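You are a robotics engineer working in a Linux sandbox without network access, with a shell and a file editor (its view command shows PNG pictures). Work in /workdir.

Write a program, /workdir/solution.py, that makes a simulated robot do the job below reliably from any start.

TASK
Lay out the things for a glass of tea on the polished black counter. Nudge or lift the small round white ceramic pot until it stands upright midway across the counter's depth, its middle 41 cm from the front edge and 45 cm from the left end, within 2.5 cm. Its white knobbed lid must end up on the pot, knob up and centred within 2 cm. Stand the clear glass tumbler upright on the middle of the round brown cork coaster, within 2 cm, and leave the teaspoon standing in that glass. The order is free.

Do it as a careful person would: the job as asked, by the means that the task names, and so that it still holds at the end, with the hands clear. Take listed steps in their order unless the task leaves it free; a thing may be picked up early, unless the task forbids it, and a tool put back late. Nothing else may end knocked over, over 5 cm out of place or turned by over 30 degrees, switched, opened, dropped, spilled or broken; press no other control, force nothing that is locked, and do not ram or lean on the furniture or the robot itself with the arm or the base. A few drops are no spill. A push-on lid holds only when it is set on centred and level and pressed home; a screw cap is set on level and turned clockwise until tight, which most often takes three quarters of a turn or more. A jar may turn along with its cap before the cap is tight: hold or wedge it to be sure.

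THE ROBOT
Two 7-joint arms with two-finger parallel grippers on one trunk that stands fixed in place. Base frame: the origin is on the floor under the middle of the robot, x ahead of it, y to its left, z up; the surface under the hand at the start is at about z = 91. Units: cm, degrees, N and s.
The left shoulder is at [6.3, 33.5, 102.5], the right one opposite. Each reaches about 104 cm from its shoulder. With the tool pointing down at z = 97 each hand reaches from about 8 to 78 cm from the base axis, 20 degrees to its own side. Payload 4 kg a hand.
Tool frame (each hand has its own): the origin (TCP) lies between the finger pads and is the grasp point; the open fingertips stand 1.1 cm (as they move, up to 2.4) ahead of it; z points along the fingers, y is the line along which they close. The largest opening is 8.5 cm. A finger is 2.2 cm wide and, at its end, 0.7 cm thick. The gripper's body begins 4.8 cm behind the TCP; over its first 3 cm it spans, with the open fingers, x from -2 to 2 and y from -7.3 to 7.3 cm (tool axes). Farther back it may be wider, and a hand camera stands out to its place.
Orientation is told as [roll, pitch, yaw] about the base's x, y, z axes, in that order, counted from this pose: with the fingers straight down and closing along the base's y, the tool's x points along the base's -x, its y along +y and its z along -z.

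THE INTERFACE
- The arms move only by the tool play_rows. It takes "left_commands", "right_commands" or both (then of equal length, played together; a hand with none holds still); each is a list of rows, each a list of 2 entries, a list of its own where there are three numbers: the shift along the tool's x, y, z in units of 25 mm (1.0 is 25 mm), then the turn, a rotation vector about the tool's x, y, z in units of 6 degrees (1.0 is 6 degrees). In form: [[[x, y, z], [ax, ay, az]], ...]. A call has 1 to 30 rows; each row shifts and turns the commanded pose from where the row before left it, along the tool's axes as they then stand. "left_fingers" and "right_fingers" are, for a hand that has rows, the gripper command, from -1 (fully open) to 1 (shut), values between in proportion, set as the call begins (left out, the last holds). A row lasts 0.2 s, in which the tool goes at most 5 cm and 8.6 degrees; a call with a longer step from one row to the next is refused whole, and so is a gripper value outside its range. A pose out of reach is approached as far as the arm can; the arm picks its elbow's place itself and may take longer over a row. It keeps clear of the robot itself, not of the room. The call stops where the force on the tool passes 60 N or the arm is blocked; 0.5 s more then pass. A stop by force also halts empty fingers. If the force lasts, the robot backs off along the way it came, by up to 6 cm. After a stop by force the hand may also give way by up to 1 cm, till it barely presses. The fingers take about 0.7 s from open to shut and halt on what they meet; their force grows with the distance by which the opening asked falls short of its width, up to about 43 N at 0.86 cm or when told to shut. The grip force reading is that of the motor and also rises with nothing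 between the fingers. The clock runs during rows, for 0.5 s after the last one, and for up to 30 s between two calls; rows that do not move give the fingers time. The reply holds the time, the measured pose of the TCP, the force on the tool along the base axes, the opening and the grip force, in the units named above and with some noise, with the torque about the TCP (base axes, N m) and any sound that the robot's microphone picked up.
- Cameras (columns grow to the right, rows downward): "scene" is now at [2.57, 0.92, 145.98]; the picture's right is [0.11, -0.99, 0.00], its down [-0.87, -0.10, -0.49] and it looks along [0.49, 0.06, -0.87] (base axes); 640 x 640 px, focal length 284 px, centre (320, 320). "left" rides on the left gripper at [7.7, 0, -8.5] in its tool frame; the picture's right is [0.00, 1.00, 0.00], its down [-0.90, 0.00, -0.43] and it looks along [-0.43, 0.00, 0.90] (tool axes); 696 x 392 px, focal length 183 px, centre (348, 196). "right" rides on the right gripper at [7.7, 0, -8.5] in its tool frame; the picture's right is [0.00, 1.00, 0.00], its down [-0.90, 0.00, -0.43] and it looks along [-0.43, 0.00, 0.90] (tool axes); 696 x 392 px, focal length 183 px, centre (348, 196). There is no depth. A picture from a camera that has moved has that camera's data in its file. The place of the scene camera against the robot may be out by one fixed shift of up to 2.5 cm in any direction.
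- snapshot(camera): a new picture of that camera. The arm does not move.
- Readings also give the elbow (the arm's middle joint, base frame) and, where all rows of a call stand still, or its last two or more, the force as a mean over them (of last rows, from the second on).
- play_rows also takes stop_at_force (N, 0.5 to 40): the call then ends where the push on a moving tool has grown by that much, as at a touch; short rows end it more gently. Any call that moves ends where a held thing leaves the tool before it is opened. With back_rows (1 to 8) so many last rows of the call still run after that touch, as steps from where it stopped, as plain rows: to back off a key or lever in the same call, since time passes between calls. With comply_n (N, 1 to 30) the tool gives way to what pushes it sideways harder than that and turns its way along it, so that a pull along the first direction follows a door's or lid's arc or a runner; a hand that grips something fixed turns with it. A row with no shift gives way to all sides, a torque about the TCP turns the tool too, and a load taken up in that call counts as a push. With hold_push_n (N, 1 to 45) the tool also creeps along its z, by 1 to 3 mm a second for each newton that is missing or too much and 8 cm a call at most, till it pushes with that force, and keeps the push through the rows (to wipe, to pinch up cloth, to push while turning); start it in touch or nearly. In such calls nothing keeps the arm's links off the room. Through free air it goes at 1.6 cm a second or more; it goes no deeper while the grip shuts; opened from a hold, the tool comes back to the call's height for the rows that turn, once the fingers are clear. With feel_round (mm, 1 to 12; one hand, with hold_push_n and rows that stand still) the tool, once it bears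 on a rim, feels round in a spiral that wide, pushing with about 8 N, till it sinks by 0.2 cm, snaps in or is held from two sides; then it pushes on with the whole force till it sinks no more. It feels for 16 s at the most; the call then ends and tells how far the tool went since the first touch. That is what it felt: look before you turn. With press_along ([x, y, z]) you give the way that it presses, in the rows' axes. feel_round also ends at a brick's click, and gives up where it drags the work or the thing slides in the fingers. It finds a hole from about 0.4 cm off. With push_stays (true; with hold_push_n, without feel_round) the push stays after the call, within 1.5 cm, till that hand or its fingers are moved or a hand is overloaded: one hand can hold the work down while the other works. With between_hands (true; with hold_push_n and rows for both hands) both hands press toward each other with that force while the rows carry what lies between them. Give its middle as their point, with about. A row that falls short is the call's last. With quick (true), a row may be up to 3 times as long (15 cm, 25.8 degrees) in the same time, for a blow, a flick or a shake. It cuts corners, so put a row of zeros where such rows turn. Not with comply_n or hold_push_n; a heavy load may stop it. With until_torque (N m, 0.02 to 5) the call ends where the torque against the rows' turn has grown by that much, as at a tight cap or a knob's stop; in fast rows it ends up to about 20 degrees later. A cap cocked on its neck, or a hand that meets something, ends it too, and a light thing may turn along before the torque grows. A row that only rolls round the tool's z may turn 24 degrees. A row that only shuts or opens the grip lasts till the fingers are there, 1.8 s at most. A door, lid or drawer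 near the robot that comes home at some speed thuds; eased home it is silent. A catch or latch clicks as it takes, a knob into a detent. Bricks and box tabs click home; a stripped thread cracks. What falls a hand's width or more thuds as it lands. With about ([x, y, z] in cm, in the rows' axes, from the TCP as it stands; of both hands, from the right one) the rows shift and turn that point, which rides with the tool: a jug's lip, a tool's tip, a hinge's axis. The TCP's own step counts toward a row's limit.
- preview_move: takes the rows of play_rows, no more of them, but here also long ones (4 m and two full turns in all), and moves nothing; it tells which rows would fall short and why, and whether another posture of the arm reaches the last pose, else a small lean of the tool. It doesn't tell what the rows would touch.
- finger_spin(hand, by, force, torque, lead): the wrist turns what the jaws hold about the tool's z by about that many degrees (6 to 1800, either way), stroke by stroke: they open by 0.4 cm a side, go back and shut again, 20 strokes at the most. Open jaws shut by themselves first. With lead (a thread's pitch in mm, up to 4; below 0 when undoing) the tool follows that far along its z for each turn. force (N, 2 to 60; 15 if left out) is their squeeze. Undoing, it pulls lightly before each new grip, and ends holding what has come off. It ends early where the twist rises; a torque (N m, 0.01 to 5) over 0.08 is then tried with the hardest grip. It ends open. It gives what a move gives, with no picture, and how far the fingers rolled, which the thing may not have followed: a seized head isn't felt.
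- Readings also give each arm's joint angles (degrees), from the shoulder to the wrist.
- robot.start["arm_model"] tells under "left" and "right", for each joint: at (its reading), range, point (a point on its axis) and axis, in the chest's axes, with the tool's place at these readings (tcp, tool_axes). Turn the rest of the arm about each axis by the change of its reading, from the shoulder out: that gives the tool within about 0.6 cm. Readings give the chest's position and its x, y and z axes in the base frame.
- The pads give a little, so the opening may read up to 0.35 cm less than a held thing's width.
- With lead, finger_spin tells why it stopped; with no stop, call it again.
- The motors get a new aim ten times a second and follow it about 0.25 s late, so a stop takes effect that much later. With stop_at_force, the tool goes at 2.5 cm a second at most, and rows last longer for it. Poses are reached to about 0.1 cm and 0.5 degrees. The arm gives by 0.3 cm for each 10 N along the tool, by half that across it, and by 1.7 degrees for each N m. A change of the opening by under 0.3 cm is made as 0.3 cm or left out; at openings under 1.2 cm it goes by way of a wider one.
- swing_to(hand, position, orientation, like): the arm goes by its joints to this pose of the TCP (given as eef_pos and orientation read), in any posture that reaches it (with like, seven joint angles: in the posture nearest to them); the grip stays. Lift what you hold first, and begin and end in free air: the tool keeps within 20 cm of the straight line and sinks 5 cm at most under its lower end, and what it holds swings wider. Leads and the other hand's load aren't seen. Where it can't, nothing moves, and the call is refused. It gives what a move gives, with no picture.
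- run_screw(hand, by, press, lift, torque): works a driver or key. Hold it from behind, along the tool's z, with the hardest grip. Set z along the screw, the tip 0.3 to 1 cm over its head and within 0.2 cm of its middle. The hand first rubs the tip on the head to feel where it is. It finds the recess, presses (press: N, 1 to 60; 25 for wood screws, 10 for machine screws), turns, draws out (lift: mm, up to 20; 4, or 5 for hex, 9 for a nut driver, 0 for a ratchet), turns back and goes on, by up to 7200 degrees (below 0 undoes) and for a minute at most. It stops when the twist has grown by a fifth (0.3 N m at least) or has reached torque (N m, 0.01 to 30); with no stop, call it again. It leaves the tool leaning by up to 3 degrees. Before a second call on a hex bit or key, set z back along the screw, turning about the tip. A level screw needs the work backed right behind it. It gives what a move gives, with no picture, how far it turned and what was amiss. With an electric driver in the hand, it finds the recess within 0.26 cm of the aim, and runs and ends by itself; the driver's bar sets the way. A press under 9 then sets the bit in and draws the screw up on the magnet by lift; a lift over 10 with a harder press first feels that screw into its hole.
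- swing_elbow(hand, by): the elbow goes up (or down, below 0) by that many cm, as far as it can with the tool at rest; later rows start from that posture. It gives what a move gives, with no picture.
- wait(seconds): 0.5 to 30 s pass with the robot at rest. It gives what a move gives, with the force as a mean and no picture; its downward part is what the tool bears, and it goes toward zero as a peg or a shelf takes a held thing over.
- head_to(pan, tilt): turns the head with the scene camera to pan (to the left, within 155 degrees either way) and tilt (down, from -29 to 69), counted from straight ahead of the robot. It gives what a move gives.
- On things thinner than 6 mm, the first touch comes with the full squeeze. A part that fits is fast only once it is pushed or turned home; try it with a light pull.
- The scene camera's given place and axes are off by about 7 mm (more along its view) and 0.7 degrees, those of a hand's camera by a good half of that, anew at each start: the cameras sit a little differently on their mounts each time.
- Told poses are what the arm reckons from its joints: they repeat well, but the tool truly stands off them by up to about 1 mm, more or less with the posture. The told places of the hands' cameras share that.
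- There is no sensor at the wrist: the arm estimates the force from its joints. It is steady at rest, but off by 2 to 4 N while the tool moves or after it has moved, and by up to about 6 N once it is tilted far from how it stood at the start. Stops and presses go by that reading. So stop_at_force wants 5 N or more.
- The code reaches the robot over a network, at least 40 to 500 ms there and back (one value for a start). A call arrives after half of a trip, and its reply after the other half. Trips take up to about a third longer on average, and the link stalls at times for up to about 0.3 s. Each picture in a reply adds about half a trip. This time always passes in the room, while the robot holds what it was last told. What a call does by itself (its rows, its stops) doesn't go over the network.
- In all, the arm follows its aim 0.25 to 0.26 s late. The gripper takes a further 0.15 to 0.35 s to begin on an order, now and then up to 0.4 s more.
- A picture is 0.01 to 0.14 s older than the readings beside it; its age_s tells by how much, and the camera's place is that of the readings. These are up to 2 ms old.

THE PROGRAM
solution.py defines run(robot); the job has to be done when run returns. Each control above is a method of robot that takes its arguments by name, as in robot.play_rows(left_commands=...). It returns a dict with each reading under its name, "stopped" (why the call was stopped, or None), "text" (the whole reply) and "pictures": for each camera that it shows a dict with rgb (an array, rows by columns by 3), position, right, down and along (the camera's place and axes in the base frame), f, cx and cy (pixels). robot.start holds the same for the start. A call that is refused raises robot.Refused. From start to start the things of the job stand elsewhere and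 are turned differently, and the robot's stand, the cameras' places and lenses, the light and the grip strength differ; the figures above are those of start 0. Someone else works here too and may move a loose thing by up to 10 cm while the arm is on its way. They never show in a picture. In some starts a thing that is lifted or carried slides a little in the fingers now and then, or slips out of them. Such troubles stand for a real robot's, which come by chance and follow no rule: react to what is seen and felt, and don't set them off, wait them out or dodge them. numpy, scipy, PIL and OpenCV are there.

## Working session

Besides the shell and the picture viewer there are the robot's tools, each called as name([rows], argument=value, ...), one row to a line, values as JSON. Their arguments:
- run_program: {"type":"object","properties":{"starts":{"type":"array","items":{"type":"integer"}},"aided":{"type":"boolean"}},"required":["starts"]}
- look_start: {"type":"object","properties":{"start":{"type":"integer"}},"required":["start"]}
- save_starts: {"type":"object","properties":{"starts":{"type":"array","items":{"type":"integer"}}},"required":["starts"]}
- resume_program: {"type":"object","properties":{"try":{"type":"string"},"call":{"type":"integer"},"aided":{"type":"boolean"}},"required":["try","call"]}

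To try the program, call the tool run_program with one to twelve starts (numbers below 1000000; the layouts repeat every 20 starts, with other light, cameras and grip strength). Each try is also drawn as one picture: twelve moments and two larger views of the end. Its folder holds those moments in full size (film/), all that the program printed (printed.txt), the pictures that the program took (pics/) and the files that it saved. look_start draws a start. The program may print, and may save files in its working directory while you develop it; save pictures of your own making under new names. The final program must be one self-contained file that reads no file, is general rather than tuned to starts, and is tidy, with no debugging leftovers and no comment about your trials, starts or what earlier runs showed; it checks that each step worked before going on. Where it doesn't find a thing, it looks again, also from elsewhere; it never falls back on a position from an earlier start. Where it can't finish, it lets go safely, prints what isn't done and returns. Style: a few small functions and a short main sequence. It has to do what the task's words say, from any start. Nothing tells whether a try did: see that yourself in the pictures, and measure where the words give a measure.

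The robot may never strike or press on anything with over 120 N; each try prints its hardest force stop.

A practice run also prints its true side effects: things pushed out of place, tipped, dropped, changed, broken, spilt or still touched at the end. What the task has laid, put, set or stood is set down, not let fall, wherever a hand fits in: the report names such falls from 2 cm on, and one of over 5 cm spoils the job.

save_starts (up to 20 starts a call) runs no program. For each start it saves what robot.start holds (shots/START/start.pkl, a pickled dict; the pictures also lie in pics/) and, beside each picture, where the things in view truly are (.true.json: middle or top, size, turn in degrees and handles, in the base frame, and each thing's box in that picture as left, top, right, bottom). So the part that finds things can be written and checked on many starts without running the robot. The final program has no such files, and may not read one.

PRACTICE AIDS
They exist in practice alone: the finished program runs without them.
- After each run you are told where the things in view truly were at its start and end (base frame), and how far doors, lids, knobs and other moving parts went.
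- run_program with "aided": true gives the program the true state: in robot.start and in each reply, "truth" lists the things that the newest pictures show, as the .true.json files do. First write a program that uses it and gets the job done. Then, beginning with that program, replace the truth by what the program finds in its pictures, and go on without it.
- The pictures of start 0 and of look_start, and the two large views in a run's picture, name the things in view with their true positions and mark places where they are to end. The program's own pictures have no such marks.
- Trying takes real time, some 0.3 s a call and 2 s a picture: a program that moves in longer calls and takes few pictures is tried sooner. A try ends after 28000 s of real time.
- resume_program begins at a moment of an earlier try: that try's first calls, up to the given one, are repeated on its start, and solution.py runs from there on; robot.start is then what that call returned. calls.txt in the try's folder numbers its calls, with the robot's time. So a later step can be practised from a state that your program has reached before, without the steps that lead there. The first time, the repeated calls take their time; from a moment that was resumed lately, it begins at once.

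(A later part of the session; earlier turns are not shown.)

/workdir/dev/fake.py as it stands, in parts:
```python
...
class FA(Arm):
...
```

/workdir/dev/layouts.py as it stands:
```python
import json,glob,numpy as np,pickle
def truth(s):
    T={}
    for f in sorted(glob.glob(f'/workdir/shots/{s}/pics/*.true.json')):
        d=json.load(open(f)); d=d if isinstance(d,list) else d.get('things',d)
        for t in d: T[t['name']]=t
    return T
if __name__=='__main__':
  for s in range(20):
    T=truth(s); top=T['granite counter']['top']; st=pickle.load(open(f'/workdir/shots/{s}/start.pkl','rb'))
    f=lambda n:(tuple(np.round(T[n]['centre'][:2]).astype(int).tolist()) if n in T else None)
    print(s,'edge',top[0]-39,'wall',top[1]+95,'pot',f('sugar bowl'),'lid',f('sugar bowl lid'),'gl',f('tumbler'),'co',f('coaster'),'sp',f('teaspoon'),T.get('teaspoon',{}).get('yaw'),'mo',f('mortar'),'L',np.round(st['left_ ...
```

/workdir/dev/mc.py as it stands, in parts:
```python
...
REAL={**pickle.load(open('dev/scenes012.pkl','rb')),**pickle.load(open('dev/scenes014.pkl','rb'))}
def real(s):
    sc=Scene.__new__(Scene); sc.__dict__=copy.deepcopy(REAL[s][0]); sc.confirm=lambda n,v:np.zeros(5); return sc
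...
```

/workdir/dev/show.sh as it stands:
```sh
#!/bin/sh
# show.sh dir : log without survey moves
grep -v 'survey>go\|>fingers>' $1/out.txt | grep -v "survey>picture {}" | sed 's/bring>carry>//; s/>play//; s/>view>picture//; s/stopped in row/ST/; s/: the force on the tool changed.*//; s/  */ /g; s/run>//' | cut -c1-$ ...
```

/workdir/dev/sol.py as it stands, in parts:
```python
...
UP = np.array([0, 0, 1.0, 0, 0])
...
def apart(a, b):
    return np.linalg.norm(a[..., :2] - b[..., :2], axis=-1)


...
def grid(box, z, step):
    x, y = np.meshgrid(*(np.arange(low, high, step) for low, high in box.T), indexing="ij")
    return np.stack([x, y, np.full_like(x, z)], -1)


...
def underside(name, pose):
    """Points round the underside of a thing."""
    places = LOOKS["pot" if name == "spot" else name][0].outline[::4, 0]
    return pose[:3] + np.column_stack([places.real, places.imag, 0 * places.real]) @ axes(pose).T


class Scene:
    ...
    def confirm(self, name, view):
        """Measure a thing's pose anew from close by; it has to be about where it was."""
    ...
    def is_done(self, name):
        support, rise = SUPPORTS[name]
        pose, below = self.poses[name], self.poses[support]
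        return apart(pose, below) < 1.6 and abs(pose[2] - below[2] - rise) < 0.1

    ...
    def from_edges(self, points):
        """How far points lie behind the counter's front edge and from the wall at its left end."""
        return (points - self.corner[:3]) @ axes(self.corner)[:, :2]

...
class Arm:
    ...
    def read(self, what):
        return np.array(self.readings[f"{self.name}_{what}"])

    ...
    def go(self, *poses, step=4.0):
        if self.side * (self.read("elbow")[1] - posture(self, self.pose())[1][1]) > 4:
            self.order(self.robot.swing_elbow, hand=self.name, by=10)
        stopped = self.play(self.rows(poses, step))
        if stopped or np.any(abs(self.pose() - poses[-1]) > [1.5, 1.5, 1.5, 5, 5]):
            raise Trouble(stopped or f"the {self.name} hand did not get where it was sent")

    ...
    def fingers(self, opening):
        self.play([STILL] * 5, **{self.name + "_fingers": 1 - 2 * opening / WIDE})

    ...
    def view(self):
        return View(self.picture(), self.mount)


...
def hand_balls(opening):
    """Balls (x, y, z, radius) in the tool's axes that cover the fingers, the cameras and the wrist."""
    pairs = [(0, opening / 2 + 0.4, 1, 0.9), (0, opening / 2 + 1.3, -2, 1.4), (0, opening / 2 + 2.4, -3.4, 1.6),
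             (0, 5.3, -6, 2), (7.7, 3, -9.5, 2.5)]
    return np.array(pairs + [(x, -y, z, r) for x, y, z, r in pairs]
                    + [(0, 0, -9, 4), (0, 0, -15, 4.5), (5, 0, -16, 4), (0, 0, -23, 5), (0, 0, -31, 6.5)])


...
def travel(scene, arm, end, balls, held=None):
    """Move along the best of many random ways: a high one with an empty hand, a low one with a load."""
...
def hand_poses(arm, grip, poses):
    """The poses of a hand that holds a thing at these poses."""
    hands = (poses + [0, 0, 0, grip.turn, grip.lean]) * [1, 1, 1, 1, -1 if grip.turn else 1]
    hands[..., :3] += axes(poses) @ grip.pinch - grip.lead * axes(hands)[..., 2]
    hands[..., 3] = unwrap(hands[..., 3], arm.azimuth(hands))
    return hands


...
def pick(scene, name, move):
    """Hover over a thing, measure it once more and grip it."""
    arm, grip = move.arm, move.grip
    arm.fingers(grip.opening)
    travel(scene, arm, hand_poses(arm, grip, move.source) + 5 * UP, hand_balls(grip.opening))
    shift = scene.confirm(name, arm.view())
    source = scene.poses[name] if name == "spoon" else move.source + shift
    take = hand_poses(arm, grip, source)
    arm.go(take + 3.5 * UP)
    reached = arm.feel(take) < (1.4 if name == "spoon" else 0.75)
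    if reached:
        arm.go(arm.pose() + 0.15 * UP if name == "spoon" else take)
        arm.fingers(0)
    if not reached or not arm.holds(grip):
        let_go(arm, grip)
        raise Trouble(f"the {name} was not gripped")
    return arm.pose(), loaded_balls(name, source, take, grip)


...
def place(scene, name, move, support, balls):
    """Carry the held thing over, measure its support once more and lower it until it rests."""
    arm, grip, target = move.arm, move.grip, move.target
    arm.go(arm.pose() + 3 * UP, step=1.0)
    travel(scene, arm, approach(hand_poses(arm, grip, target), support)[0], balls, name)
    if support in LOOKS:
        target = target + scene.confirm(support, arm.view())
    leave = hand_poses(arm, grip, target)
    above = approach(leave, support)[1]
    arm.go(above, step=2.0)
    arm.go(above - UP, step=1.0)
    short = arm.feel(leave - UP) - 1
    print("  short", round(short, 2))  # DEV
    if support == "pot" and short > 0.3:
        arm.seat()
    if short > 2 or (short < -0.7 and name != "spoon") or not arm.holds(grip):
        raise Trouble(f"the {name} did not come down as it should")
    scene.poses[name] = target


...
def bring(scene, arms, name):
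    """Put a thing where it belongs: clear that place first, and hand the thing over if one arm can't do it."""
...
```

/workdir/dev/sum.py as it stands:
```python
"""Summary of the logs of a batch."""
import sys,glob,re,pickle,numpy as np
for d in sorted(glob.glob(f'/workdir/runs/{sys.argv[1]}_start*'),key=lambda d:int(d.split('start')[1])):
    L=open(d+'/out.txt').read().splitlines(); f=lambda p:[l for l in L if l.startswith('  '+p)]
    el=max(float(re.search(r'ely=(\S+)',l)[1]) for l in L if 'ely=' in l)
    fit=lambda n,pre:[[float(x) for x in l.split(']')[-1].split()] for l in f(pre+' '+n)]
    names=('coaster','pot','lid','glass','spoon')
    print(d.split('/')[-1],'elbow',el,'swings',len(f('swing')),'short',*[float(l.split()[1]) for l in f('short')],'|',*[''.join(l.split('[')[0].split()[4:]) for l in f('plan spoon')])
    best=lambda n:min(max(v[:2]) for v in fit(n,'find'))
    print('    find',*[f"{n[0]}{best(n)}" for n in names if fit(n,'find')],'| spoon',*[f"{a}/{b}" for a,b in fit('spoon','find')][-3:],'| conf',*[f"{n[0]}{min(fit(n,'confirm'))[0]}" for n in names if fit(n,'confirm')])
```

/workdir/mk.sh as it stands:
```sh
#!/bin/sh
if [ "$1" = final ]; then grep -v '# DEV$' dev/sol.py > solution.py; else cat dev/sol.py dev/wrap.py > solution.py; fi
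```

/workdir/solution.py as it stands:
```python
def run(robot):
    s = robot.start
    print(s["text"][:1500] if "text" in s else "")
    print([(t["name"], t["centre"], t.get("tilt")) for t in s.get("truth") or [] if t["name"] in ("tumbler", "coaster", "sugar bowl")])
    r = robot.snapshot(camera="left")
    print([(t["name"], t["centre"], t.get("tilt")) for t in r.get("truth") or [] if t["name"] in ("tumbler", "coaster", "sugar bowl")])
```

resume_program(try="024_start109", call=45, aided=true)

```text
start 109: the program ran to its end; ended at 79 s after 1 calls; force stops 0; side effects: sugar bowl is still touched; picture: runs/027_start109/film.png
truly, at the start (base frame, cm): sugar bowl middle [53.3, 9.3, 94.2], turned -140.0 degrees; granite counter top [67.0, -40.0, 91.0], turned -90.0 degrees; sugar bowl lid middle [33.0, -4.5, 92.8], turned 94.0 degrees; tumbler middle [45.2, -5.8, 95.6], turned 167.0 degrees; coaster middle [46.7, -42.0, 91.3], turned 78.0 degrees; teaspoon middle [36.6, 22.8, 91.8], turned -99.0 degrees; mortar middle [64.0, 27.2, 95.5], turned -90.0 degrees; top drawer middle [52.2, 24.0, 77.9], slid to 0.0 (shut 0.0, open 47.5)
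truly, at the end (base frame, cm): sugar bowl middle [56.8, 12.5, 94.6], turned -119.0 degrees; granite counter top [67.0, -40.0, 91.0], turned -90.0 degrees; sugar bowl lid middle [33.0, -4.5, 92.8], turned 94.0 degrees; tumbler middle [46.7, -42.1, 96.2], turned 91.0 degrees; coaster middle [46.7, -42.0, 91.3], turned 78.0 degrees; teaspoon middle [36.6, 22.8, 91.8], turned -99.0 degrees; glass top [46.7, -42.1, 92.8], turned 91.0 degrees; mortar middle [64.0, 27.2, 95.5], turned -90.0 degrees; top drawer middle [52.2, 24.0, 77.9], slid to 0.0 (shut 0.0, open 47.5); pestle middle [66.0, 38.7, 92.9], turned -2.0 degrees; grinder dial middle [75.2, -16.9, 98.2], turned to 0.0 degrees (shut 0.0, open 144.0); second drawer middle [52.2, 24.0, 63.5], slid to 0.0 (shut 0.0, open 47.5); mixer grinder middle [82.9, -13.3, 98.8], turned -65.0 degrees; grinder jar middle [81.9, -11.1, 110.9], turned 115.0 degrees; grinder cord middle [87.7, 27.8, 92.4]; steel tumbler middle [62.5, -78.0, 95.7], turned -90.0 degrees
truly, parts that move: top drawer slides from 0 (shut) to 475 (open) mm: 0 at the start, 0 to 0 on the way, 0 at the end; grinder dial turns from 0 (shut) to 144 (open) degrees: 0 at the start, 0 to 0 on the way, 0 at the end; kettle switch turns from 0 (shut) to 14 (open) degrees: 0 at the start, 0 to 0 on the way, 0 at the end; second drawer slides from 0 (shut) to 475 (open) mm: 0 at the start, 0 to 0 on the way, 0 at the end
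clock: 79.1
left_eef_pos: [53.81, 9.85, 97.79]
left_orientation: [-0.3, 9.8, 135.3]
left_ft_force: [-0.9, -0.8, -0.7]
left_mean force: [-0.76, -1.1, -0.6]
left_ft_torque: [0.21, -0.11, 0.09]
left_opening: 0.77
left_finger_force: 25.1
left_joint angles: [38.7, 27.5, 23.0, 85.8, -16.5, 60.5, 33.0]
left_elbow: [21.7, 21.21, 139.7]
right_eef_pos: [32.02, -62.06, 118.01]
right_orientation: [-0.3, 0.0, 150.2]
right_ft_force: [-0.2, -0.5, 1.3]
right_mean force: [-0.28, -0.37, 1.39]
right_ft_torque: [-0.03, 0.12, 0.02]
right_opening: 8.51
right_finger_force: 0.0
right_joint angles: [-14.8, 12.6, 45.9, 70.8, -9.4, 100.4, 28.5]
right_elbow: [15.1, -36.19, 143.4]
left joints allow a turn about the tool's z of: [200.0, -240.0]
chest position: [0.0, -0.0, 102.46]
chest axes: [[1.0, 0.0, 0.0], [0.0, 1.0, 0.0], [0.0, 0.0, 1.0]]
head pan, tilt: [4.7, 59.8]
[('sugar bowl', [56.8, 12.5, 94.6], 8), ('tumbler', [46.7, -42.1, 96.2], 0), ('coaster', [46.7, -42.0, 91.3], 0)]
[('sugar bowl', [56.8, 12.5, 94.6], 8), ('tumbler', [46.7, -42.1, 96.2], 0), ('coaster', [46.7, -42.0, 91.3], 0)]
```

```bash
cd /workdir && python3 - <<'E'
s=open('dev/sol.py').read()
def rep(a,b,n=1):
    global s
    assert s.count(a)==n,(a,s.count(a))
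    s=s.replace(a,b)
rep('''    """Hover over a thing, measure it once more and grip it."""
    arm, grip = move.arm, move.grip
    arm.fingers(grip.opening)
    travel(scene, arm, hand_poses(arm, grip, move.source) + 5 * UP, hand_balls(grip.opening))
    shift = scene.confirm(name, arm.view())
    source = scene.poses[name] if name == "spoon" else move.source + shift
    take = hand_poses(arm, grip, source)
    arm.go(take + 3.5 * UP)
''','''    """Come down over a thing in steps, measuring it before each, and grip it."""
    arm, grip, source = move.arm, move.grip, move.source
    arm.fingers(grip.opening)
    travel(scene, arm, hand_poses(arm, grip, source) + 5 * UP, hand_balls(grip.opening))
    for height in 4.5, 3.5:
        shift = scene.confirm(name, arm.view())
        source = scene.poses[name] if name == "spoon" else source + shift
        take = hand_poses(arm, grip, source)
        arm.go(take + height * UP)
''')
rep('if short > 2 or','if short > 2.6 or')
open('dev/sol.py','w').write(s)
E
./mk.sh
```

```text
(no output)
```

run_program(starts=[110,111,112,113,114,115,116,117,118,119], aided=true)

```text
start 110: the program ran to its end; ended at 195 s after 116 calls; force stops 0; side effects: none; picture: runs/028_start110/film.png
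truly, at the start (base frame, cm): sugar bowl middle [41.5, 9.5, 94.2], turned -169.0 degrees; granite counter top [72.0, -35.0, 91.0], turned -90.0 degrees; sugar bowl lid middle [48.8, 34.5, 92.8], turned 119.0 degrees; tumbler middle [44.7, -33.8, 95.6], turned 94.0 degrees; coaster middle [51.2, -3.3, 91.3], turned 74.0 degrees; teaspoon middle [55.8, 20.1, 91.8], turned 162.0 degrees; glass top [44.7, -33.8, 92.2], turned 94.0 degrees; mortar middle [69.0, 35.9, 95.5], turned -90.0 degrees; top drawer middle [57.2, 29.0, 77.9], slid to 0.0 (shut 0.0, open 47.5)
truly, at the end (base frame, cm): sugar bowl middle [74.2, 14.5, 94.2], turned -169.0 degrees; granite counter top [72.0, -35.0, 91.0], turned -90.0 degrees; sugar bowl lid middle [74.3, 14.5, 98.6], turned 135.0 degrees; tumbler middle [51.3, -3.2, 96.2], turned 139.0 degrees; coaster middle [51.2, -3.3, 91.3], turned 74.0 degrees; teaspoon middle [52.0, -4.7, 98.7], turned 118.0 degrees; glass top [51.3, -3.2, 92.8], turned 139.0 degrees; mortar middle [69.0, 35.9, 95.5], turned -90.0 degrees; top drawer middle [57.2, 29.0, 77.9], slid to 0.0 (shut 0.0, open 47.5)
truly, parts that move: top drawer slides from 0 (shut) to 475 (open) mm: 0 at the start, 0 to 0 on the way, 0 at the end; grinder dial turns from 0 (shut) to 144 (open) degrees: 0 at the start, 0 to 0 on the way, 0 at the end; kettle switch turns from 0 (shut) to 14 (open) degrees: 0 at the start, 0 to 0 on the way, 0 at the end; kettle lid turns from 0 (shut) to 82 (open) degrees: -0 at the start, -0 to -0 on the way, -0 at the end; second drawer slides from 0 (shut) to 475 (open) mm: 0 at the start, 0 to 0 on the way, 0 at the end; timer dial turns from 0 (shut) to 355 (open) degrees: 0 at the start, 0 to 0 on the way, 0 at the end
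All is laid out.

start 111: the program ran to its end; ended at 308 s after 161 calls; force stops 0; side effects: none; picture: runs/028_start111/film.png
truly, at the start (base frame, cm): sugar bowl middle [51.6, 16.4, 94.2], turned 83.0 degrees; granite counter top [67.0, -40.0, 91.0], turned -90.0 degrees; sugar bowl lid middle [34.9, -2.8, 92.8], turned 173.0 degrees; tumbler middle [47.5, -7.4, 95.6], turned -136.0 degrees; coaster middle [54.2, -26.2, 91.3], turned -50.0 degrees; teaspoon middle [37.6, 26.1, 91.8], turned 165.0 degrees; grinder dial middle [75.2, -16.9, 98.2], turned to 0.0 degrees (shut 0.0, open 144.0); mortar middle [53.1, 36.0, 95.5], turned -90.0 degrees; grinder jar middle [81.9, -11.1, 110.9], turned 115.0 degrees; grinder jar lid middle [82.9, -13.3, 117.2], turned 115.0 degrees; mixer grinder middle [82.9, -13.3, 98.8], turned -65.0 degrees; kettle switch middle [79.3, -34.8, 94.8], turned to 0.0 degrees (shut 0.0, open 14.0)
truly, at the end (base frame, cm): sugar bowl middle [69.2, 9.5, 94.2], turned 69.0 degrees; granite counter top [67.0, -40.0, 91.0], turned -90.0 degrees; sugar bowl lid middle [69.2, 9.5, 98.6], turned 144.0 degrees; tumbler middle [54.2, -26.3, 96.2], turned -161.0 degrees; coaster middle [54.2, -26.2, 91.3], turned -50.0 degrees; teaspoon middle [55.6, -27.1, 98.7], turned 152.0 degrees; glass top [54.2, -26.3, 92.8], turned -161.0 degrees; mortar middle [53.1, 36.0, 95.5], turned -90.0 degrees; pestle middle [55.1, 47.5, 92.9], turned -2.0 degrees; top drawer middle [52.2, 24.0, 77.9], slid to 0.0 (shut 0.0, open 47.5); grinder dial middle [75.2, -16.9, 98.2], turned to 0.0 degrees (shut 0.0, open 144.0)
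truly, parts that move: grinder dial turns from 0 (shut) to 144 (open) degrees: 0 at the start, 0 to 0 on the way, 0 at the end; kettle switch turns from 0 (shut) to 14 (open) degrees: 0 at the start, 0 to 0 on the way, 0 at the end; top drawer slides from 0 (shut) to 475 (open) mm: 0 at the start, 0 to 0 on the way, 0 at the end; kettle lid turns from 0 (shut) to 82 (open) degrees: -0 at the start, -0 to -0 on the way, -0 at the end; second drawer slides from 0 (shut) to 475 (open) mm: 0 at the start, 0 to 0 on the way, 0 at the end; timer dial turns from 0 (shut) to 355 (open) degrees: 0 at the start, 0 to 0 on the way, 0 at the end
Looking again: the glass is not seen where it should be
All is laid out.

start 112: the program ran to its end; ended at 392 s after 193 calls; force stops 0; side effects: none; picture: runs/028_start112/film.png
truly, at the start (base frame, cm): sugar bowl middle [56.5, 1.1, 94.2], turned -90.0 degrees; granite counter top [77.0, -40.0, 91.0], turned -90.0 degrees; sugar bowl lid middle [59.2, 17.5, 92.8], turned 152.0 degrees; tumbler middle [53.2, -23.6, 95.6], turned 15.0 degrees; coaster middle [69.1, -13.4, 91.3], turned -44.0 degrees; teaspoon middle [41.6, 43.6, 91.8], turned -90.0 degrees; glass top [53.2, -23.6, 92.2], turned 15.0 degrees; mortar middle [64.0, 36.0, 95.5], turned -90.0 degrees; grinder dial middle [85.2, -16.9, 98.2], turned to 0.0 degrees (shut 0.0, open 144.0)
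truly, at the end (base frame, cm): sugar bowl middle [79.3, 9.5, 94.2], turned -76.0 degrees; granite counter top [77.0, -40.0, 91.0], turned -90.0 degrees; sugar bowl lid middle [79.2, 9.5, 98.6], turned 168.0 degrees; tumbler middle [69.0, -13.5, 96.2], turned 10.0 degrees; coaster middle [69.1, -13.4, 91.3], turned -44.0 degrees; teaspoon middle [70.6, -13.1, 98.7], turned -163.0 degrees; glass top [69.0, -13.5, 92.8], turned 10.0 degrees; mortar middle [64.0, 36.0, 95.5], turned -90.0 degrees; pestle middle [66.0, 47.5, 92.9], turned -2.0 degrees
truly, parts that move: grinder dial turns from 0 (shut) to 144 (open) degrees: 0 at the start, 0 to 0 on the way, 0 at the end; top drawer slides from 0 (shut) to 475 (open) mm: 0 at the start, 0 to 0 on the way, 0 at the end; kettle lid turns from 0 (shut) to 82 (open) degrees: -0 at the start, -0 to -0 on the way, -0 at the end; kettle switch turns from 0 (shut) to 14 (open) degrees: 0 at the start, 0 to 0 on the way, 0 at the end; second drawer slides from 0 (shut) to 475 (open) mm: 0 at the start, 0 to 0 on the way, 0 at the end; timer dial turns from 0 (shut) to 355 (open) degrees: 0 at the start, 0 to 0 on the way, 0 at the end
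Looking again: stopped in row 4 (left hand): the held thing left the tool; the commanded pose is now the measured one
Looking again: stopped in row 11 (left hand): the held thing left the tool; the commanded pose is now the measured one
All is laid out.

start 113: the program ran to its end; ended at 296 s after 161 calls; force stops 0; side effects: none; picture: runs/028_start113/film.png
truly, at the start (base frame, cm): sugar bowl middle [66.4, -10.6, 94.2], turned 179.0 degrees; granite counter top [67.0, -40.0, 91.0], turned -90.0 degrees; sugar bowl lid middle [39.2, 0.9, 92.8], turned -177.0 degrees; tumbler middle [49.4, -39.4, 95.6], turned -96.0 degrees; coaster middle [39.0, -20.4, 91.3], turned -166.0 degrees; teaspoon middle [40.3, 20.3, 91.8], turned -80.0 degrees; glass top [49.4, -39.4, 92.2], turned -96.0 degrees; mortar middle [64.0, 23.2, 95.5], turned -90.0 degrees; top drawer middle [52.2, 24.0, 77.9], slid to 0.0 (shut 0.0, open 47.5); grinder dial middle [75.2, -16.9, 98.2], turned to 0.0 degrees (shut 0.0, open 144.0); grinder jar middle [81.9, -11.1, 110.9], turned 115.0 degrees; pestle middle [66.0, 34.7, 92.9], turned -2.0 degrees; grinder jar lid middle [82.9, -13.2, 117.2], turned 115.0 degrees; mixer grinder middle [82.9, -13.2, 98.8], turned -65.0 degrees
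truly, at the end (base frame, cm): sugar bowl middle [68.9, 9.6, 94.2], turned -178.0 degrees; granite counter top [67.0, -40.0, 91.0], turned -90.0 degrees; sugar bowl lid middle [68.9, 9.7, 98.6], turned -119.0 degrees; tumbler middle [39.1, -20.5, 96.2], turned -51.0 degrees; coaster middle [39.0, -20.4, 91.3], turned -166.0 degrees; teaspoon middle [38.6, -22.1, 98.7], turned 73.0 degrees; glass top [39.1, -20.5, 92.8], turned -51.0 degrees; mortar middle [64.0, 23.2, 95.5], turned -90.0 degrees; pestle middle [66.0, 34.7, 92.9], turned -2.0 degrees; top drawer middle [52.2, 24.0, 77.9], slid to 0.0 (shut 0.0, open 47.5); grinder dial middle [75.2, -16.9, 98.2], turned to 0.0 degrees (shut 0.0, open 144.0)
truly, parts that move: top drawer slides from 0 (shut) to 475 (open) mm: 0 at the start, 0 to 0 on the way, 0 at the end; grinder dial turns from 0 (shut) to 144 (open) degrees: 0 at the start, 0 to 0 on the way, 0 at the end; kettle switch turns from 0 (shut) to 14 (open) degrees: 0 at the start, 0 to 0 on the way, 0 at the end; kettle lid turns from 0 (shut) to 82 (open) degrees: -0 at the start, -0 to -0 on the way, -0 at the end; timer dial turns from 0 (shut) to 355 (open) degrees: 0 at the start, 0 to 0 on the way, 0 at the end; second drawer slides from 0 (shut) to 475 (open) mm: 0 at the start, 0 to 0 on the way, 0 at the end
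Looking again: stopped in row 10 (right hand): the held thing left the tool; the commanded pose is now the measured one
All is laid out.

start 114: the program ran to its end; ended at 335 s after 162 calls; force stops 0; side effects: none; picture: runs/028_start114/film.png
truly, at the start (base frame, cm): sugar bowl middle [56.7, -11.6, 94.2], turned 28.0 degrees; granite counter top [72.0, -35.0, 91.0], turned -90.0 degrees; sugar bowl lid middle [37.6, 26.8, 92.8], turned 125.0 degrees; tumbler middle [36.9, -5.4, 95.6], turned -46.0 degrees; coaster middle [77.4, -33.1, 91.3], turned -11.0 degrees; teaspoon middle [51.8, 37.6, 91.8], turned 107.0 degrees; glass top [36.9, -5.4, 92.2], turned -46.0 degrees
truly, at the end (base frame, cm): sugar bowl middle [74.3, 14.6, 94.2], turned 27.0 degrees; granite counter top [72.0, -35.0, 91.0], turned -90.0 degrees; sugar bowl lid middle [74.3, 14.5, 98.6], turned 110.0 degrees; tumbler middle [77.4, -33.1, 96.2], turned -91.0 degrees; coaster middle [77.4, -33.1, 91.3], turned -11.0 degrees; teaspoon middle [78.9, -33.8, 98.7], turned 149.0 degrees; glass top [77.4, -33.1, 92.8], turned -91.0 degrees; mortar middle [69.0, 30.8, 95.5], turned -90.0 degrees; top drawer middle [57.2, 29.0, 77.9], slid to 0.0 (shut 0.0, open 47.5)
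truly, parts that move: top drawer slides from 0 (shut) to 475 (open) mm: 0 at the start, 0 to 0 on the way, 0 at the end; grinder dial turns from 0 (shut) to 144 (open) degrees: 0 at the start, 0 to 0 on the way, 0 at the end; kettle switch turns from 0 (shut) to 14 (open) degrees: 0 at the start, 0 to 0 on the way, 0 at the end; kettle lid turns from 0 (shut) to 82 (open) degrees: -0 at the start, -0 to -0 on the way, -0 at the end; timer dial turns from 0 (shut) to 355 (open) degrees: 0 at the start, 0 to 0 on the way, 0 at the end; second drawer slides from 0 (shut) to 475 (open) mm: 0 at the start, 0 to 0 on the way, 0 at the end; third drawer slides from 0 (shut) to 475 (open) mm: 0 at the start, 0 to 0 on the way, 0 at the end; left counter cupboard door turns from 0 (shut) to 108 (open) degrees: 0 at the start, 0 to 0 on the way, 0 at the end
Looking again: the pot is not seen where it should be
All is laid out.

start 115: the program ran to its end; ended at 338 s after 148 calls; force stops 0; side effects: none; picture: runs/028_start115/film.png
truly, at the start (base frame, cm): sugar bowl middle [69.0, -4.9, 94.2], turned -90.0 degrees; granite counter top [72.0, -40.0, 91.0], turned -90.0 degrees; sugar bowl lid middle [50.1, 10.0, 92.8], turned -86.0 degrees; tumbler middle [51.9, -42.1, 95.6], turned 167.0 degrees; coaster middle [44.3, -27.7, 91.3], turned 86.0 degrees; teaspoon middle [63.5, 12.2, 91.8], turned 62.0 degrees; glass top [51.9, -42.1, 92.2], turned 167.0 degrees; grinder dial middle [80.2, -16.9, 98.2], turned to 0.0 degrees (shut 0.0, open 144.0)
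truly, at the end (base frame, cm): sugar bowl middle [74.3, 9.7, 94.2], turned -89.0 degrees; granite counter top [72.0, -40.0, 91.0], turned -90.0 degrees; sugar bowl lid middle [74.2, 9.7, 98.6], turned -103.0 degrees; tumbler middle [44.3, -27.7, 96.2], turned -148.0 degrees; coaster middle [44.3, -27.7, 91.3], turned 86.0 degrees; teaspoon middle [44.3, -29.3, 98.7], turned 87.0 degrees; glass top [44.3, -27.7, 92.8], turned -148.0 degrees; mortar middle [69.0, 28.7, 95.5], turned -90.0 degrees; pestle middle [71.0, 40.2, 92.9], turned -2.0 degrees; top drawer middle [57.2, 24.0, 77.9], slid to 0.0 (shut 0.0, open 47.5)
truly, parts that move: grinder dial turns from 0 (shut) to 144 (open) degrees: 0 at the start, 0 to 0 on the way, 0 at the end; top drawer slides from 0 (shut) to 475 (open) mm: 0 at the start, 0 to 0 on the way, 0 at the end; kettle switch turns from 0 (shut) to 14 (open) degrees: 0 at the start, 0 to 0 on the way, 0 at the end; kettle lid turns from 0 (shut) to 82 (open) degrees: -0 at the start, -0 to -0 on the way, -0 at the end; timer dial turns from 0 (shut) to 355 (open) degrees: 0 at the start, 0 to 0 on the way, 0 at the end; second drawer slides from 0 (shut) to 475 (open) mm: 0 at the start, 0 to 0 on the way, 0 at the end
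Looking again: the glass is not seen where it should be
All is laid out.

start 116: the program ran to its end; ended at 293 s after 135 calls; force stops 0; side effects: none; picture: runs/028_start116/film.png
truly, at the start (base frame, cm): sugar bowl middle [51.0, -5.3, 94.2], turned -40.0 degrees; granite counter top [72.0, -35.0, 91.0], turned -90.0 degrees; sugar bowl lid middle [64.6, 2.6, 92.8], turned 90.0 degrees; tumbler middle [50.3, -32.7, 95.6], turned -131.0 degrees; coaster middle [65.5, -28.8, 91.3], turned 147.0 degrees; teaspoon middle [38.1, 26.1, 91.8], turned -77.0 degrees; glass top [50.3, -32.7, 92.2], turned -131.0 degrees
truly, at the end (base frame, cm): sugar bowl middle [74.0, 14.5, 94.2], turned -24.0 degrees; sugar bowl lid middle [73.9, 14.5, 98.6], turned 135.0 degrees; tumbler middle [65.5, -28.9, 96.2], turned -145.0 degrees; coaster middle [65.5, -28.8, 91.3], turned 147.0 degrees; teaspoon middle [67.1, -29.4, 98.7], turned 162.0 degrees; glass top [65.5, -28.9, 92.8], turned -145.0 degrees; mortar middle [69.0, 32.2, 95.5], turned -90.0 degrees; top drawer middle [57.2, 29.0, 77.9], slid to 0.0 (shut 0.0, open 47.5)
truly, parts that move: top drawer slides from 0 (shut) to 475 (open) mm: 0 at the start, 0 to 0 on the way, 0 at the end; grinder dial turns from 0 (shut) to 144 (open) degrees: 0 at the start, 0 to 0 on the way, 0 at the end; kettle switch turns from 0 (shut) to 14 (open) degrees: 0 at the start, 0 to 0 on the way, 0 at the end; kettle lid turns from 0 (shut) to 82 (open) degrees: -0 at the start, -0 to -0 on the way, -0 at the end; timer dial turns from 0 (shut) to 355 (open) degrees: 0 at the start, 0 to 0 on the way, 0 at the end; second drawer slides from 0 (shut) to 475 (open) mm: 0 at the start, 0 to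 0 on the way, 0 at the end; left counter cupboard door turns from 0 (shut) to 108 (open) degrees: 0 at the start, 0 to 0 on the way, 0 at the end
All is laid out.

start 117: the program ran to its end; ended at 330 s after 192 calls; force stops 0; side effects: none; picture: runs/028_start117/film.png
truly, at the start (base frame, cm): sugar bowl middle [57.4, 14.3, 94.2], turned 143.0 degrees; granite counter top [67.0, -40.0, 91.0], turned -90.0 degrees; sugar bowl lid middle [39.2, -2.7, 92.8], turned 73.0 degrees; tumbler middle [41.0, -33.1, 95.6], turned 97.0 degrees; coaster middle [61.3, -29.3, 91.3], turned -5.0 degrees; teaspoon middle [32.6, 25.1, 91.8], turned -103.0 degrees; glass top [41.0, -33.1, 92.2], turned 97.0 degrees; top drawer middle [52.2, 24.0, 77.9], slid to 0.0 (shut 0.0, open 47.5)
truly, at the end (base frame, cm): sugar bowl middle [69.1, 9.5, 94.2], turned 143.0 degrees; granite counter top [67.0, -40.0, 91.0], turned -90.0 degrees; sugar bowl lid middle [69.1, 9.5, 98.6], turned 59.0 degrees; tumbler middle [61.3, -29.3, 96.2], turned 126.0 degrees; coaster middle [61.3, -29.3, 91.3], turned -5.0 degrees; teaspoon middle [63.0, -29.2, 98.7], turned 172.0 degrees; glass top [61.3, -29.3, 92.8], turned 126.0 degrees; mortar middle [69.3, 36.0, 95.5], turned -90.0 degrees; top drawer middle [52.2, 24.0, 77.9], slid to 0.0 (shut 0.0, open 47.5); grinder dial middle [75.2, -16.9, 98.2], turned to 0.0 degrees (shut 0.0, open 144.0)
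truly, parts that move: top drawer slides from 0 (shut) to 475 (open) mm: 0 at the start, 0 to 0 on the way, 0 at the end; grinder dial turns from 0 (shut) to 144 (open) degrees: 0 at the start, 0 to 0 on the way, 0 at the end; kettle switch turns from 0 (shut) to 14 (open) degrees: 0 at the start, 0 to 0 on the way, 0 at the end; kettle lid turns from 0 (shut) to 82 (open) degrees: -0 at the start, -0 to -0 on the way, -0 at the end; second drawer slides from 0 (shut) to 475 (open) mm: 0 at the start, 0 to 0 on the way, 0 at the end; timer dial turns from 0 (shut) to 355 (open) degrees: 0 at the start, 0 to 0 on the way, 0 at the end
Looking again: stopped in row 9 (right hand): the held thing left the tool; the commanded pose is now the measured one
Looking again: stopped in row 17 (left hand): the held thing left the tool; the commanded pose is now the measured one
All is laid out.

start 118: the program ran to its end; ended at 240 s after 134 calls; force stops 0; side effects: none; picture: runs/028_start118/film.png
truly, at the start (base frame, cm): sugar bowl middle [61.7, 13.3, 94.2], turned -156.0 degrees; granite counter top [67.0, -40.0, 91.0], turned -90.0 degrees; sugar bowl lid middle [42.7, -4.6, 92.8], turned 103.0 degrees; tumbler middle [40.0, -29.0, 95.6], turned -147.0 degrees; coaster middle [56.9, -32.7, 91.3], turned 124.0 degrees; teaspoon middle [40.7, 36.4, 91.8], turned 5.0 degrees; glass top [40.0, -29.0, 92.2], turned -147.0 degrees; mortar middle [56.2, 36.0, 95.5], turned -90.0 degrees
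truly, at the end (base frame, cm): sugar bowl middle [69.4, 9.5, 94.2], turned 174.0 degrees; sugar bowl lid middle [69.4, 9.4, 98.6], turned 149.0 degrees; tumbler middle [56.8, -32.7, 96.2], turned -162.0 degrees; coaster middle [56.9, -32.7, 91.3], turned 124.0 degrees; teaspoon middle [58.3, -32.0, 98.7], turned -148.0 degrees; glass top [56.8, -32.7, 92.8], turned -162.0 degrees; mortar middle [56.2, 36.0, 95.5], turned -90.0 degrees; pestle middle [58.2, 47.5, 92.9], turned -2.0 degrees; top drawer middle [52.2, 24.0, 77.9], slid to 0.0 (shut 0.0, open 47.5); grinder dial middle [75.2, -16.9, 98.2], turned to 0.0 degrees (shut 0.0, open 144.0)
truly, parts that move: top drawer slides from 0 (shut) to 475 (open) mm: 0 at the start, 0 to 0 on the way, 0 at the end; grinder dial turns from 0 (shut) to 144 (open) degrees: 0 at the start, 0 to 0 on the way, 0 at the end; kettle switch turns from 0 (shut) to 14 (open) degrees: 0 at the start, 0 to 0 on the way, 0 at the end; kettle lid turns from 0 (shut) to 82 (open) degrees: -0 at the start, -0 to -0 on the way, -0 at the end; timer dial turns from 0 (shut) to 355 (open) degrees: 0 at the start, 0 to 0 on the way, 0 at the end; second drawer slides from 0 (shut) to 475 (open) mm: 0 at the start, 0 to 0 on the way, 0 at the end
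All is laid out.

start 119: the program ran to its end; ended at 381 s after 192 calls; force stops 0; side effects: none; picture: runs/028_start119/film.png
truly, at the start (base frame, cm): sugar bowl middle [58.8, 16.6, 94.2], turned 73.0 degrees; granite counter top [67.0, -40.0, 91.0], turned -90.0 degrees; sugar bowl lid middle [41.2, 18.5, 92.8], turned 175.0 degrees; tumbler middle [42.2, -36.1, 95.6], turned -110.0 degrees; coaster middle [60.8, -30.8, 91.3], turned 89.0 degrees; teaspoon middle [37.1, 39.2, 91.8], turned 70.0 degrees; glass top [42.2, -36.1, 92.2], turned -110.0 degrees; mortar middle [55.9, 36.0, 95.5], turned -90.0 degrees; top drawer middle [52.2, 24.0, 77.9], slid to 0.0 (shut 0.0, open 47.5); grinder dial middle [75.2, -16.9, 98.2], turned to 0.0 degrees (shut 0.0, open 144.0)
truly, at the end (base frame, cm): sugar bowl middle [69.5, 9.5, 94.2], turned 43.0 degrees; granite counter top [67.0, -40.0, 91.0], turned -90.0 degrees; sugar bowl lid middle [69.4, 9.5, 98.6], turned -141.0 degrees; tumbler middle [60.9, -30.8, 96.2], turned -110.0 degrees; coaster middle [60.8, -30.8, 91.3], turned 89.0 degrees; teaspoon middle [62.4, -31.5, 98.7], turned 152.0 degrees; glass top [60.9, -30.8, 92.8], turned -110.0 degrees; mortar middle [55.9, 36.0, 95.5], turned -90.0 degrees; pestle middle [57.9, 47.5, 92.9], turned -2.0 degrees; top drawer middle [52.2, 24.0, 77.9], slid to 0.0 (shut 0.0, open 47.5); grinder dial middle [75.2, -16.9, 98.2], turned to 0.0 degrees (shut 0.0, open 144.0)
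truly, parts that move: top drawer slides from 0 (shut) to 475 (open) mm: 0 at the start, 0 to 0 on the way, 0 at the end; grinder dial turns from 0 (shut) to 144 (open) degrees: 0 at the start, 0 to 0 on the way, 0 at the end; kettle switch turns from 0 (shut) to 14 (open) degrees: 0 at the start, 0 to 0 on the way, 0 at the end; kettle lid turns from 0 (shut) to 82 (open) degrees: -0 at the start, -0 to -0 on the way, -0 at the end; second drawer slides from 0 (shut) to 475 (open) mm: 0 at the start, 0 to 0 on the way, 0 at the end; timer dial turns from 0 (shut) to 355 (open) degrees: 0 at the start, 0 to 0 on the way, 0 at the end
Looking again: stopped in row 9 (left hand): the held thing left the tool; the commanded pose is now the measured one
Looking again: stopped in row 16 (left hand): the held thing left the tool; the commanded pose is now the measured one
All is laid out.
```

```bash
cd /workdir && python3 dev/sum.py 028 | cut -c1-170; for s in 111 114 115; do echo == $s; dev/show.sh runs/028_start$s 150 | grep -B4 "Looking"; done; echo; grep -h "  confirm" runs/028_*/out.txt | python3 -c "
import sys,numpy as np,collections
D=collections.defaultdict(list)
for l in sys.stdin: D[l.split()[1]].append(float(l.split()[-1]))
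for k,v in D.items(): print(k,len(v),np.sort(v)[:5])"
```

```text
028_start110 elbow 33.21 swings 0 short 0.06 0.1 0.02 -0.92 | left(0,180,15)
    find c2.69 p1.29 l1.6 g1.98 s1.43 | spoon 1.43/0.79 0.79/1.67 | conf c1.51 p2.26 l1.39 g1.63 s1.79
028_start111 elbow 36.5 swings 0 short 0.17 0.07 0.03 0.28 -1.05 | left(0,180,15) left(0,180,-15) left(0,180,15)
    find c2.6 p1.74 l1.57 g2.2 s1.48 | spoon 1.48/0.61 1.6/0.59 0.86/1.67 | conf c1.33 p2.48 l1.42 g0.32 s1.72
028_start112 elbow 34.52 swings 0 short 0.2 0.15 0.01 -0.94 | left(0,180,15) left(0,0,-15) left(0,180,15)
    find c2.13 p1.43 l1.8 g1.65 s1.23 | spoon 1.36/0.57 1.71/0.75 0.71/1.64 | conf c1.79 p2.29 l1.22 g1.66 s1.4
028_start113 elbow 33.31 swings 3 short 0.09 -0.06 0.9 -0.93 | left(0,180,15)
    find c2.55 p1.65 l2.0 g2.1 s1.61 | spoon 1.72/0.72 1.78/0.9 0.77/1.61 | conf c1.46 p2.21 l1.28 g1.92 s1.71
028_start114 elbow 37.3 swings 0 short 0.02 0.02 -0.04 0.12 -0.77 | left(20,180,15) left(0,180,0) right(0,180,15)
    find c1.72 p1.27 l1.58 g1.17 s1.44 | spoon 1.5/0.82 1.44/0.54 0.75/1.47 | conf c1.81 p0.35 l1.16 g2.19 s1.54
028_start115 elbow 33.4 swings 2 short 0.17 0.07 0.52 -0.99 | left(0,180,15)
    find c2.61 p1.7 l2.12 g1.67 s1.67 | spoon 1.68/0.62 1.78/0.38 0.81/1.67 | conf c1.58 p2.26 l1.39 g0.43 s1.97
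028_start116 elbow 33.19 swings 0 short 0.04 0.07 0.09 0.21 -1.11 | left(0,180,25) left(0,0,0) right(0,180,15)
    find c2.29 p1.34 l1.67 g1.62 s1.61 | spoon 1.62/0.83 0.73/1.61 | conf c1.31 p2.34 l1.31 g2.04 s1.74
028_start117 elbow 33.41 swings 0 short 0.06 0.08 0.11 -0.98 | left(0,180,25) right(0,180,15)
    find c2.25 p1.41 l1.73 g1.76 s1.09 | spoon 1.21/0.54 1.09/0.71 0.7/1.52 | conf c1.36 p2.46 l1.23 g2.03 s1.17
028_start118 elbow 33.29 swings 0 short 0.09 0.14 0.05 0.17 -1.01 | left(0,180,25) left(0,0,0) right(0,180,15)
    find c2.48 p1.76 l2.17 g2.13 s1.44 | spoon 1.44/0.6 0.83/1.6 | conf c1.43 p2.43 l1.53 g2.07 s1.86
028_start119 elbow 34.09 swings 0 short 0.04 0.03 -0.01 -0.97 | left(0,180,25) left(0,180,25) right(0,180,15)
    find c2.42 p1.59 l1.97 g1.73 s1.39 | spoon 1.58/0.6 1.62/0.76 0.82/1.67 | conf c1.48 p2.45 l1.5 g2.13 s1.99
== 111
 way [[37.0, -32.0, 118.0, -4.0, -1.0], [46.0, -14.0, 112.0, 21.0, 6.0], [48.0, -7.0, 105.0, 30.0, 10.0], [48.0, -7.0, 104.0, 30.0, 10.0]] [15.3 27.2 
 [53] r pick>travel>go>order n=11 p=[47.75, -7.29, 104.19] q3=16.8 q67=[66.1, 3.6] ely=-24.09 F=[-1.0, 0.9, 2.5] o=8.52 
 pic 13 r pick {'mbler': ([51.7, -3.5, 95.6], 0)}
 confirm glass [48.51 -8.16 91. 0. 0. ] [ 0.97 -0.8 0. 0. 0. ] 0.32
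Looking again: the glass is not seen where it should be
== 114
 way [[38.0, 33.0, 118.0, -0.0, -0.0], [42.0, 20.0, 114.0, -8.0, 4.0], [56.0, -11.0, 113.0, -45.0, 20.0], [56.0, -11.0, 103.0, -45.0, 20.0]] [ 3.7 28.
 [91] l pick>travel>go>order n=17 p=[56.46, -11.47, 102.75] q3=13.8 q67=[63.0, 11.1] ely=14.58 F=[0.1, 0.1, 0.7] o=8.52 
 pic 17 l pick {' bowl': ([55.0, -4.0, 94.3], 0)}
 confirm pot [ 55.75 -12.08 91. 0. 0. ] [-0.84 -0.46 0. 0. 0. ] 0.35
Looking again: the pot is not seen where it should be
== 115
 way [[37.0, -32.0, 118.0, -3.0, 0.0], [47.0, -39.0, 112.0, -11.0, -0.0], [52.0, -42.0, 106.0, -15.0, 0.0], [52.0, -42.0, 104.0, -15.0, 0.0]] [15.1 28
 [59] r pick>travel>go>order n=9 p=[51.7, -42.24, 104.11] q3=38.5 q67=[80.4, 10.2] ely=-29.51 F=[0.9, 1.2, -1.0] o=8.51 
 pic 13 r pick {'mbler': ([53.2, -49.4, 95.6], 0)}
 confirm glass [ 50.82 -40.92 91. 0. 0. ] [-0.99 1.2 0. 0. 0. ] 0.43
Looking again: the glass is not seen where it should be

glass 44 [0.32 0.43 1.63 1.66 1.79]
coaster 10 [1.31 1.33 1.36 1.43 1.46]
pot 45 [0.35 2.07 2.1  2.21 2.25]
lid 30 [1.16 1.19 1.22 1.23 1.23]
spoon 40 [1.17 1.2  1.4  1.45 1.54]
```

```bash
cd /workdir && python3 - <<'E'
import sys; sys.path.insert(0,'dev')
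from layouts import truth
import numpy as np
N=['sugar bowl','sugar bowl lid','tumbler','coaster','teaspoon']
for s in range(20):
    T=truth(s); top=T['granite counter']['top']; c=np.array([top[0]-39,top[1]+94.5])
    P=[np.array(T[n]['centre'][:2]) for n in N]
    d=min(np.linalg.norm(P[i]-P[j]) for i in range(5) for j in range(i))
    print(s,top[:2],' '.join('(%2.0f,%2.0f)'%(p[0]-c[0],c[1]-p[1]) for p in P+([np.array(T['mortar']['centre'][:2])] if 'mortar' in T else [])),'mind %.0f'%d)
E
grep -n "REAL\b" dev/mc.py | head -2
```

```text
0 [62.0, -35.0] (18,71) (13,36) ( 9,93) (32,96) ( 8,59) (36,32) mind 15
1 [62.0, -40.0] (16,46) ( 7,32) (12,59) (32,80) (11,13) (27,18) mind 14
2 [72.0, -40.0] (28,61) ( 7,47) ( 6,87) (34,77) (11,30) (36,23) mind 17
3 [67.0, -40.0] (24,51) (12,26) ( 6,48) (33,73) (22,28) (36,14) mind 11
4 [67.0, -40.0] (29,49) ( 5,55) (10,74) (23,69) (14,15) mind 14
5 [67.0, -40.0] (16,69) (27,44) (25,82) (34,64) ( 8,36) mind 16
6 [67.0, -40.0] (12,60) (19,32) (28,66) (29,81) (12,47) (36,30) mind 13
7 [62.0, -40.0] (28,40) ( 5,39) (12,67) (10,83) ( 7,19) (26,18) mind 16
8 [62.0, -35.0] (10,54) (25,40) ( 4,88) (24,78) ( 9,26) (28,18) mind 20
9 [67.0, -40.0] (25,45) ( 5,59) (17,60) (19,96) ( 9,32) (36,27) mind 12
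10 [72.0, -35.0] ( 8,50) (16,25) (12,93) (18,63) (23,39) (36,24) mind 16
11 [67.0, -40.0] (24,38) ( 7,57) (20,62) (26,81) (10,28) (25,18) mind 13
12 [77.0, -40.0] (18,53) (21,37) (15,78) (31,68) ( 4,11) (26,18) mind 17
13 [67.0, -40.0] (38,65) (11,54) (21,94) (11,75) (12,34) (36,31) mind 19
14 [72.0, -35.0] (24,71) ( 5,33) ( 4,65) (44,93) (19,22) (36,29) mind 18
15 [72.0, -40.0] (36,59) (17,44) (19,97) (11,82) (30,42) (36,26) mind 14
16 [72.0, -35.0] (18,65) (32,57) (17,92) (32,88) ( 5,33) (36,27) mind 16
17 [67.0, -40.0] (29,40) (11,57) (13,88) (33,84) ( 5,29) (41,18) mind 21
18 [67.0, -40.0] (34,41) (15,59) (12,84) (29,87) (13,18) (28,18) mind 17
19 [67.0, -40.0] (31,38) (13,36) (14,91) (33,85) ( 9,15) (28,18) mind 18
5:REAL={**pickle.load(open('dev/scenes012.pkl','rb')),**pickle.load(open('dev/scenes014.pkl','rb'))}
7:    sc=Scene.__new__(Scene); sc.__dict__=copy.deepcopy(REAL[s][0]); sc.confirm=lambda n,v:np.zeros(5); return sc
```

```bash
cd /workdir && cat > dev/mc2.py <<'E'
"""Offline planner test on made-up layouts."""
import sys; sys.path.insert(0,'/workdir/dev')
from mc import *
RANGE={'pot':((6,40),(34,75)),'lid':((5,34),(22,62)),'glass':((4,32),(45,100)),'coaster':((8,45),(60,100)),'spoon':((4,32),(10,62))}
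def make(k):
    rng=np.random.default_rng(1000+k); s=k%20; sc=real(s); sc.M=np.array(REAL[s][1]['mortar']['centre'],float)
    if k%3==2:
        d=np.array([rng.choice([-5,0,5]),rng.choice([-5,0,5])])
        if sc.corner[0]+d[0]<20 or sc.corner[0]+d[0]>41: d[0]=0
        if sc.corner[1]+d[1]<52: d[1]=0
        sc.clutter=ndimage.shift(sc.clutter,d,order=0,mode='nearest'); sc.corner[:2]+=d; sc.poses['spot'][:2]+=d; sc.M[:2]+=d
    C=grid(AREA,TOP,1.0)[sc.clutter>0]
    for n in RANGE: sc.poses[n]=np.array([0,-200.,91,0,0])
    for n,(a,b) in RANGE.items():
        for _ in range(2000):
            p=np.r_[sc.corner[:2]+[rng.uniform(*a),-rng.uniform(*b)],91,rng.uniform(0,360) if n=='spoon' else 0,0]
            u=underside(n,p)
            if min(apart(p,sc.poses[o]) for o in RANGE if o!=n)<11 or sc.from_edges(u).min()<1: continue
            if min(apart(u[:,None],underside(o,sc.poses[o])).min() for o in RANGE if o!=n)<3: continue
            if apart(u[:,None],C).min()<(2 if n=='spoon' else 4) or apart(u,sc.M).min()<8.5: continue
            if n in('pot','coaster') and apart(p,sc.poses['spot'])<(8 if n=='pot' else 14): continue
            break
        sc.poses[n]=p
    return sc
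def one(k,verbose=False):
    sc=make(k); arms=[FA('left'),FA('right')]; out=io.StringIO(); errs=[]; sol.RANDOM=np.random.default_rng(k)
    info=f"corner {sc.corner[:2].round()} "+' '.join(f"{n}{sc.from_edges(sc.poses[n][:3]).round().astype(int)}" for n in RANGE)+f" h{sc.poses['spoon'][3]:.0f} M{sc.from_edges(sc.M).round()}"
    with contextlib.redirect_stdout(out):
      for rnd in range(3):
        try:
            for n in GRIPS:
                if not sc.is_done(n): bring(sc,arms,n)
            break
        except Trouble as e:
            errs.append(str(e))
            for a in arms: a.p=np.array([38,27*a.side,118,0,0.]); a.o=8.52
      else: errs.append('FAIL')
    if verbose: print(out.getvalue())
    return info,errs
if __name__=='__main__':
    a,b=map(int,sys.argv[1:3])
    for k in range(a,b):
        info,errs=one(k,b-a==1)
        if errs or b-a==1: print(k,info,errs[0] if errs else '',errs[-1:],flush=True)
E
export OMP_NUM_THREADS=1; (timeout 560 python3 dev/mc2.py 0 130 > /tmp/a.txt 2>&1 & timeout 560 python3 dev/mc2.py 130 260 > /tmp/b.txt 2>&1; wait; cat /tmp/a.txt /tmp/b.txt | sed 's/  */ /g')
```

```text
2 corner [33. 55.] pot[18 65] lid[16 35] glass[ 7 91] coaster[23 97] spoon[12 12] h1 M[36. 23.] no hand can take the spoon ['FAIL']
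26 corner [28. 54.] pot[26 42] lid[ 6 45] glass[18 69] coaster[14 88] spoon[30 15] h251 M[36. 30.] no hand can take the spoon ['FAIL']
100 corner [23. 60.] pot[13 43] lid[14 24] glass[17 59] coaster[31 62] spoon[27 26] h239 M[36. 32.] no hand can take the spoon ['FAIL']
176 corner [33. 64.] pot[ 9 46] lid[ 5 22] glass[26 80] coaster[15 68] spoon[22 10] h198 M[36. 27.] no hand can take the spoon ['FAIL']
```

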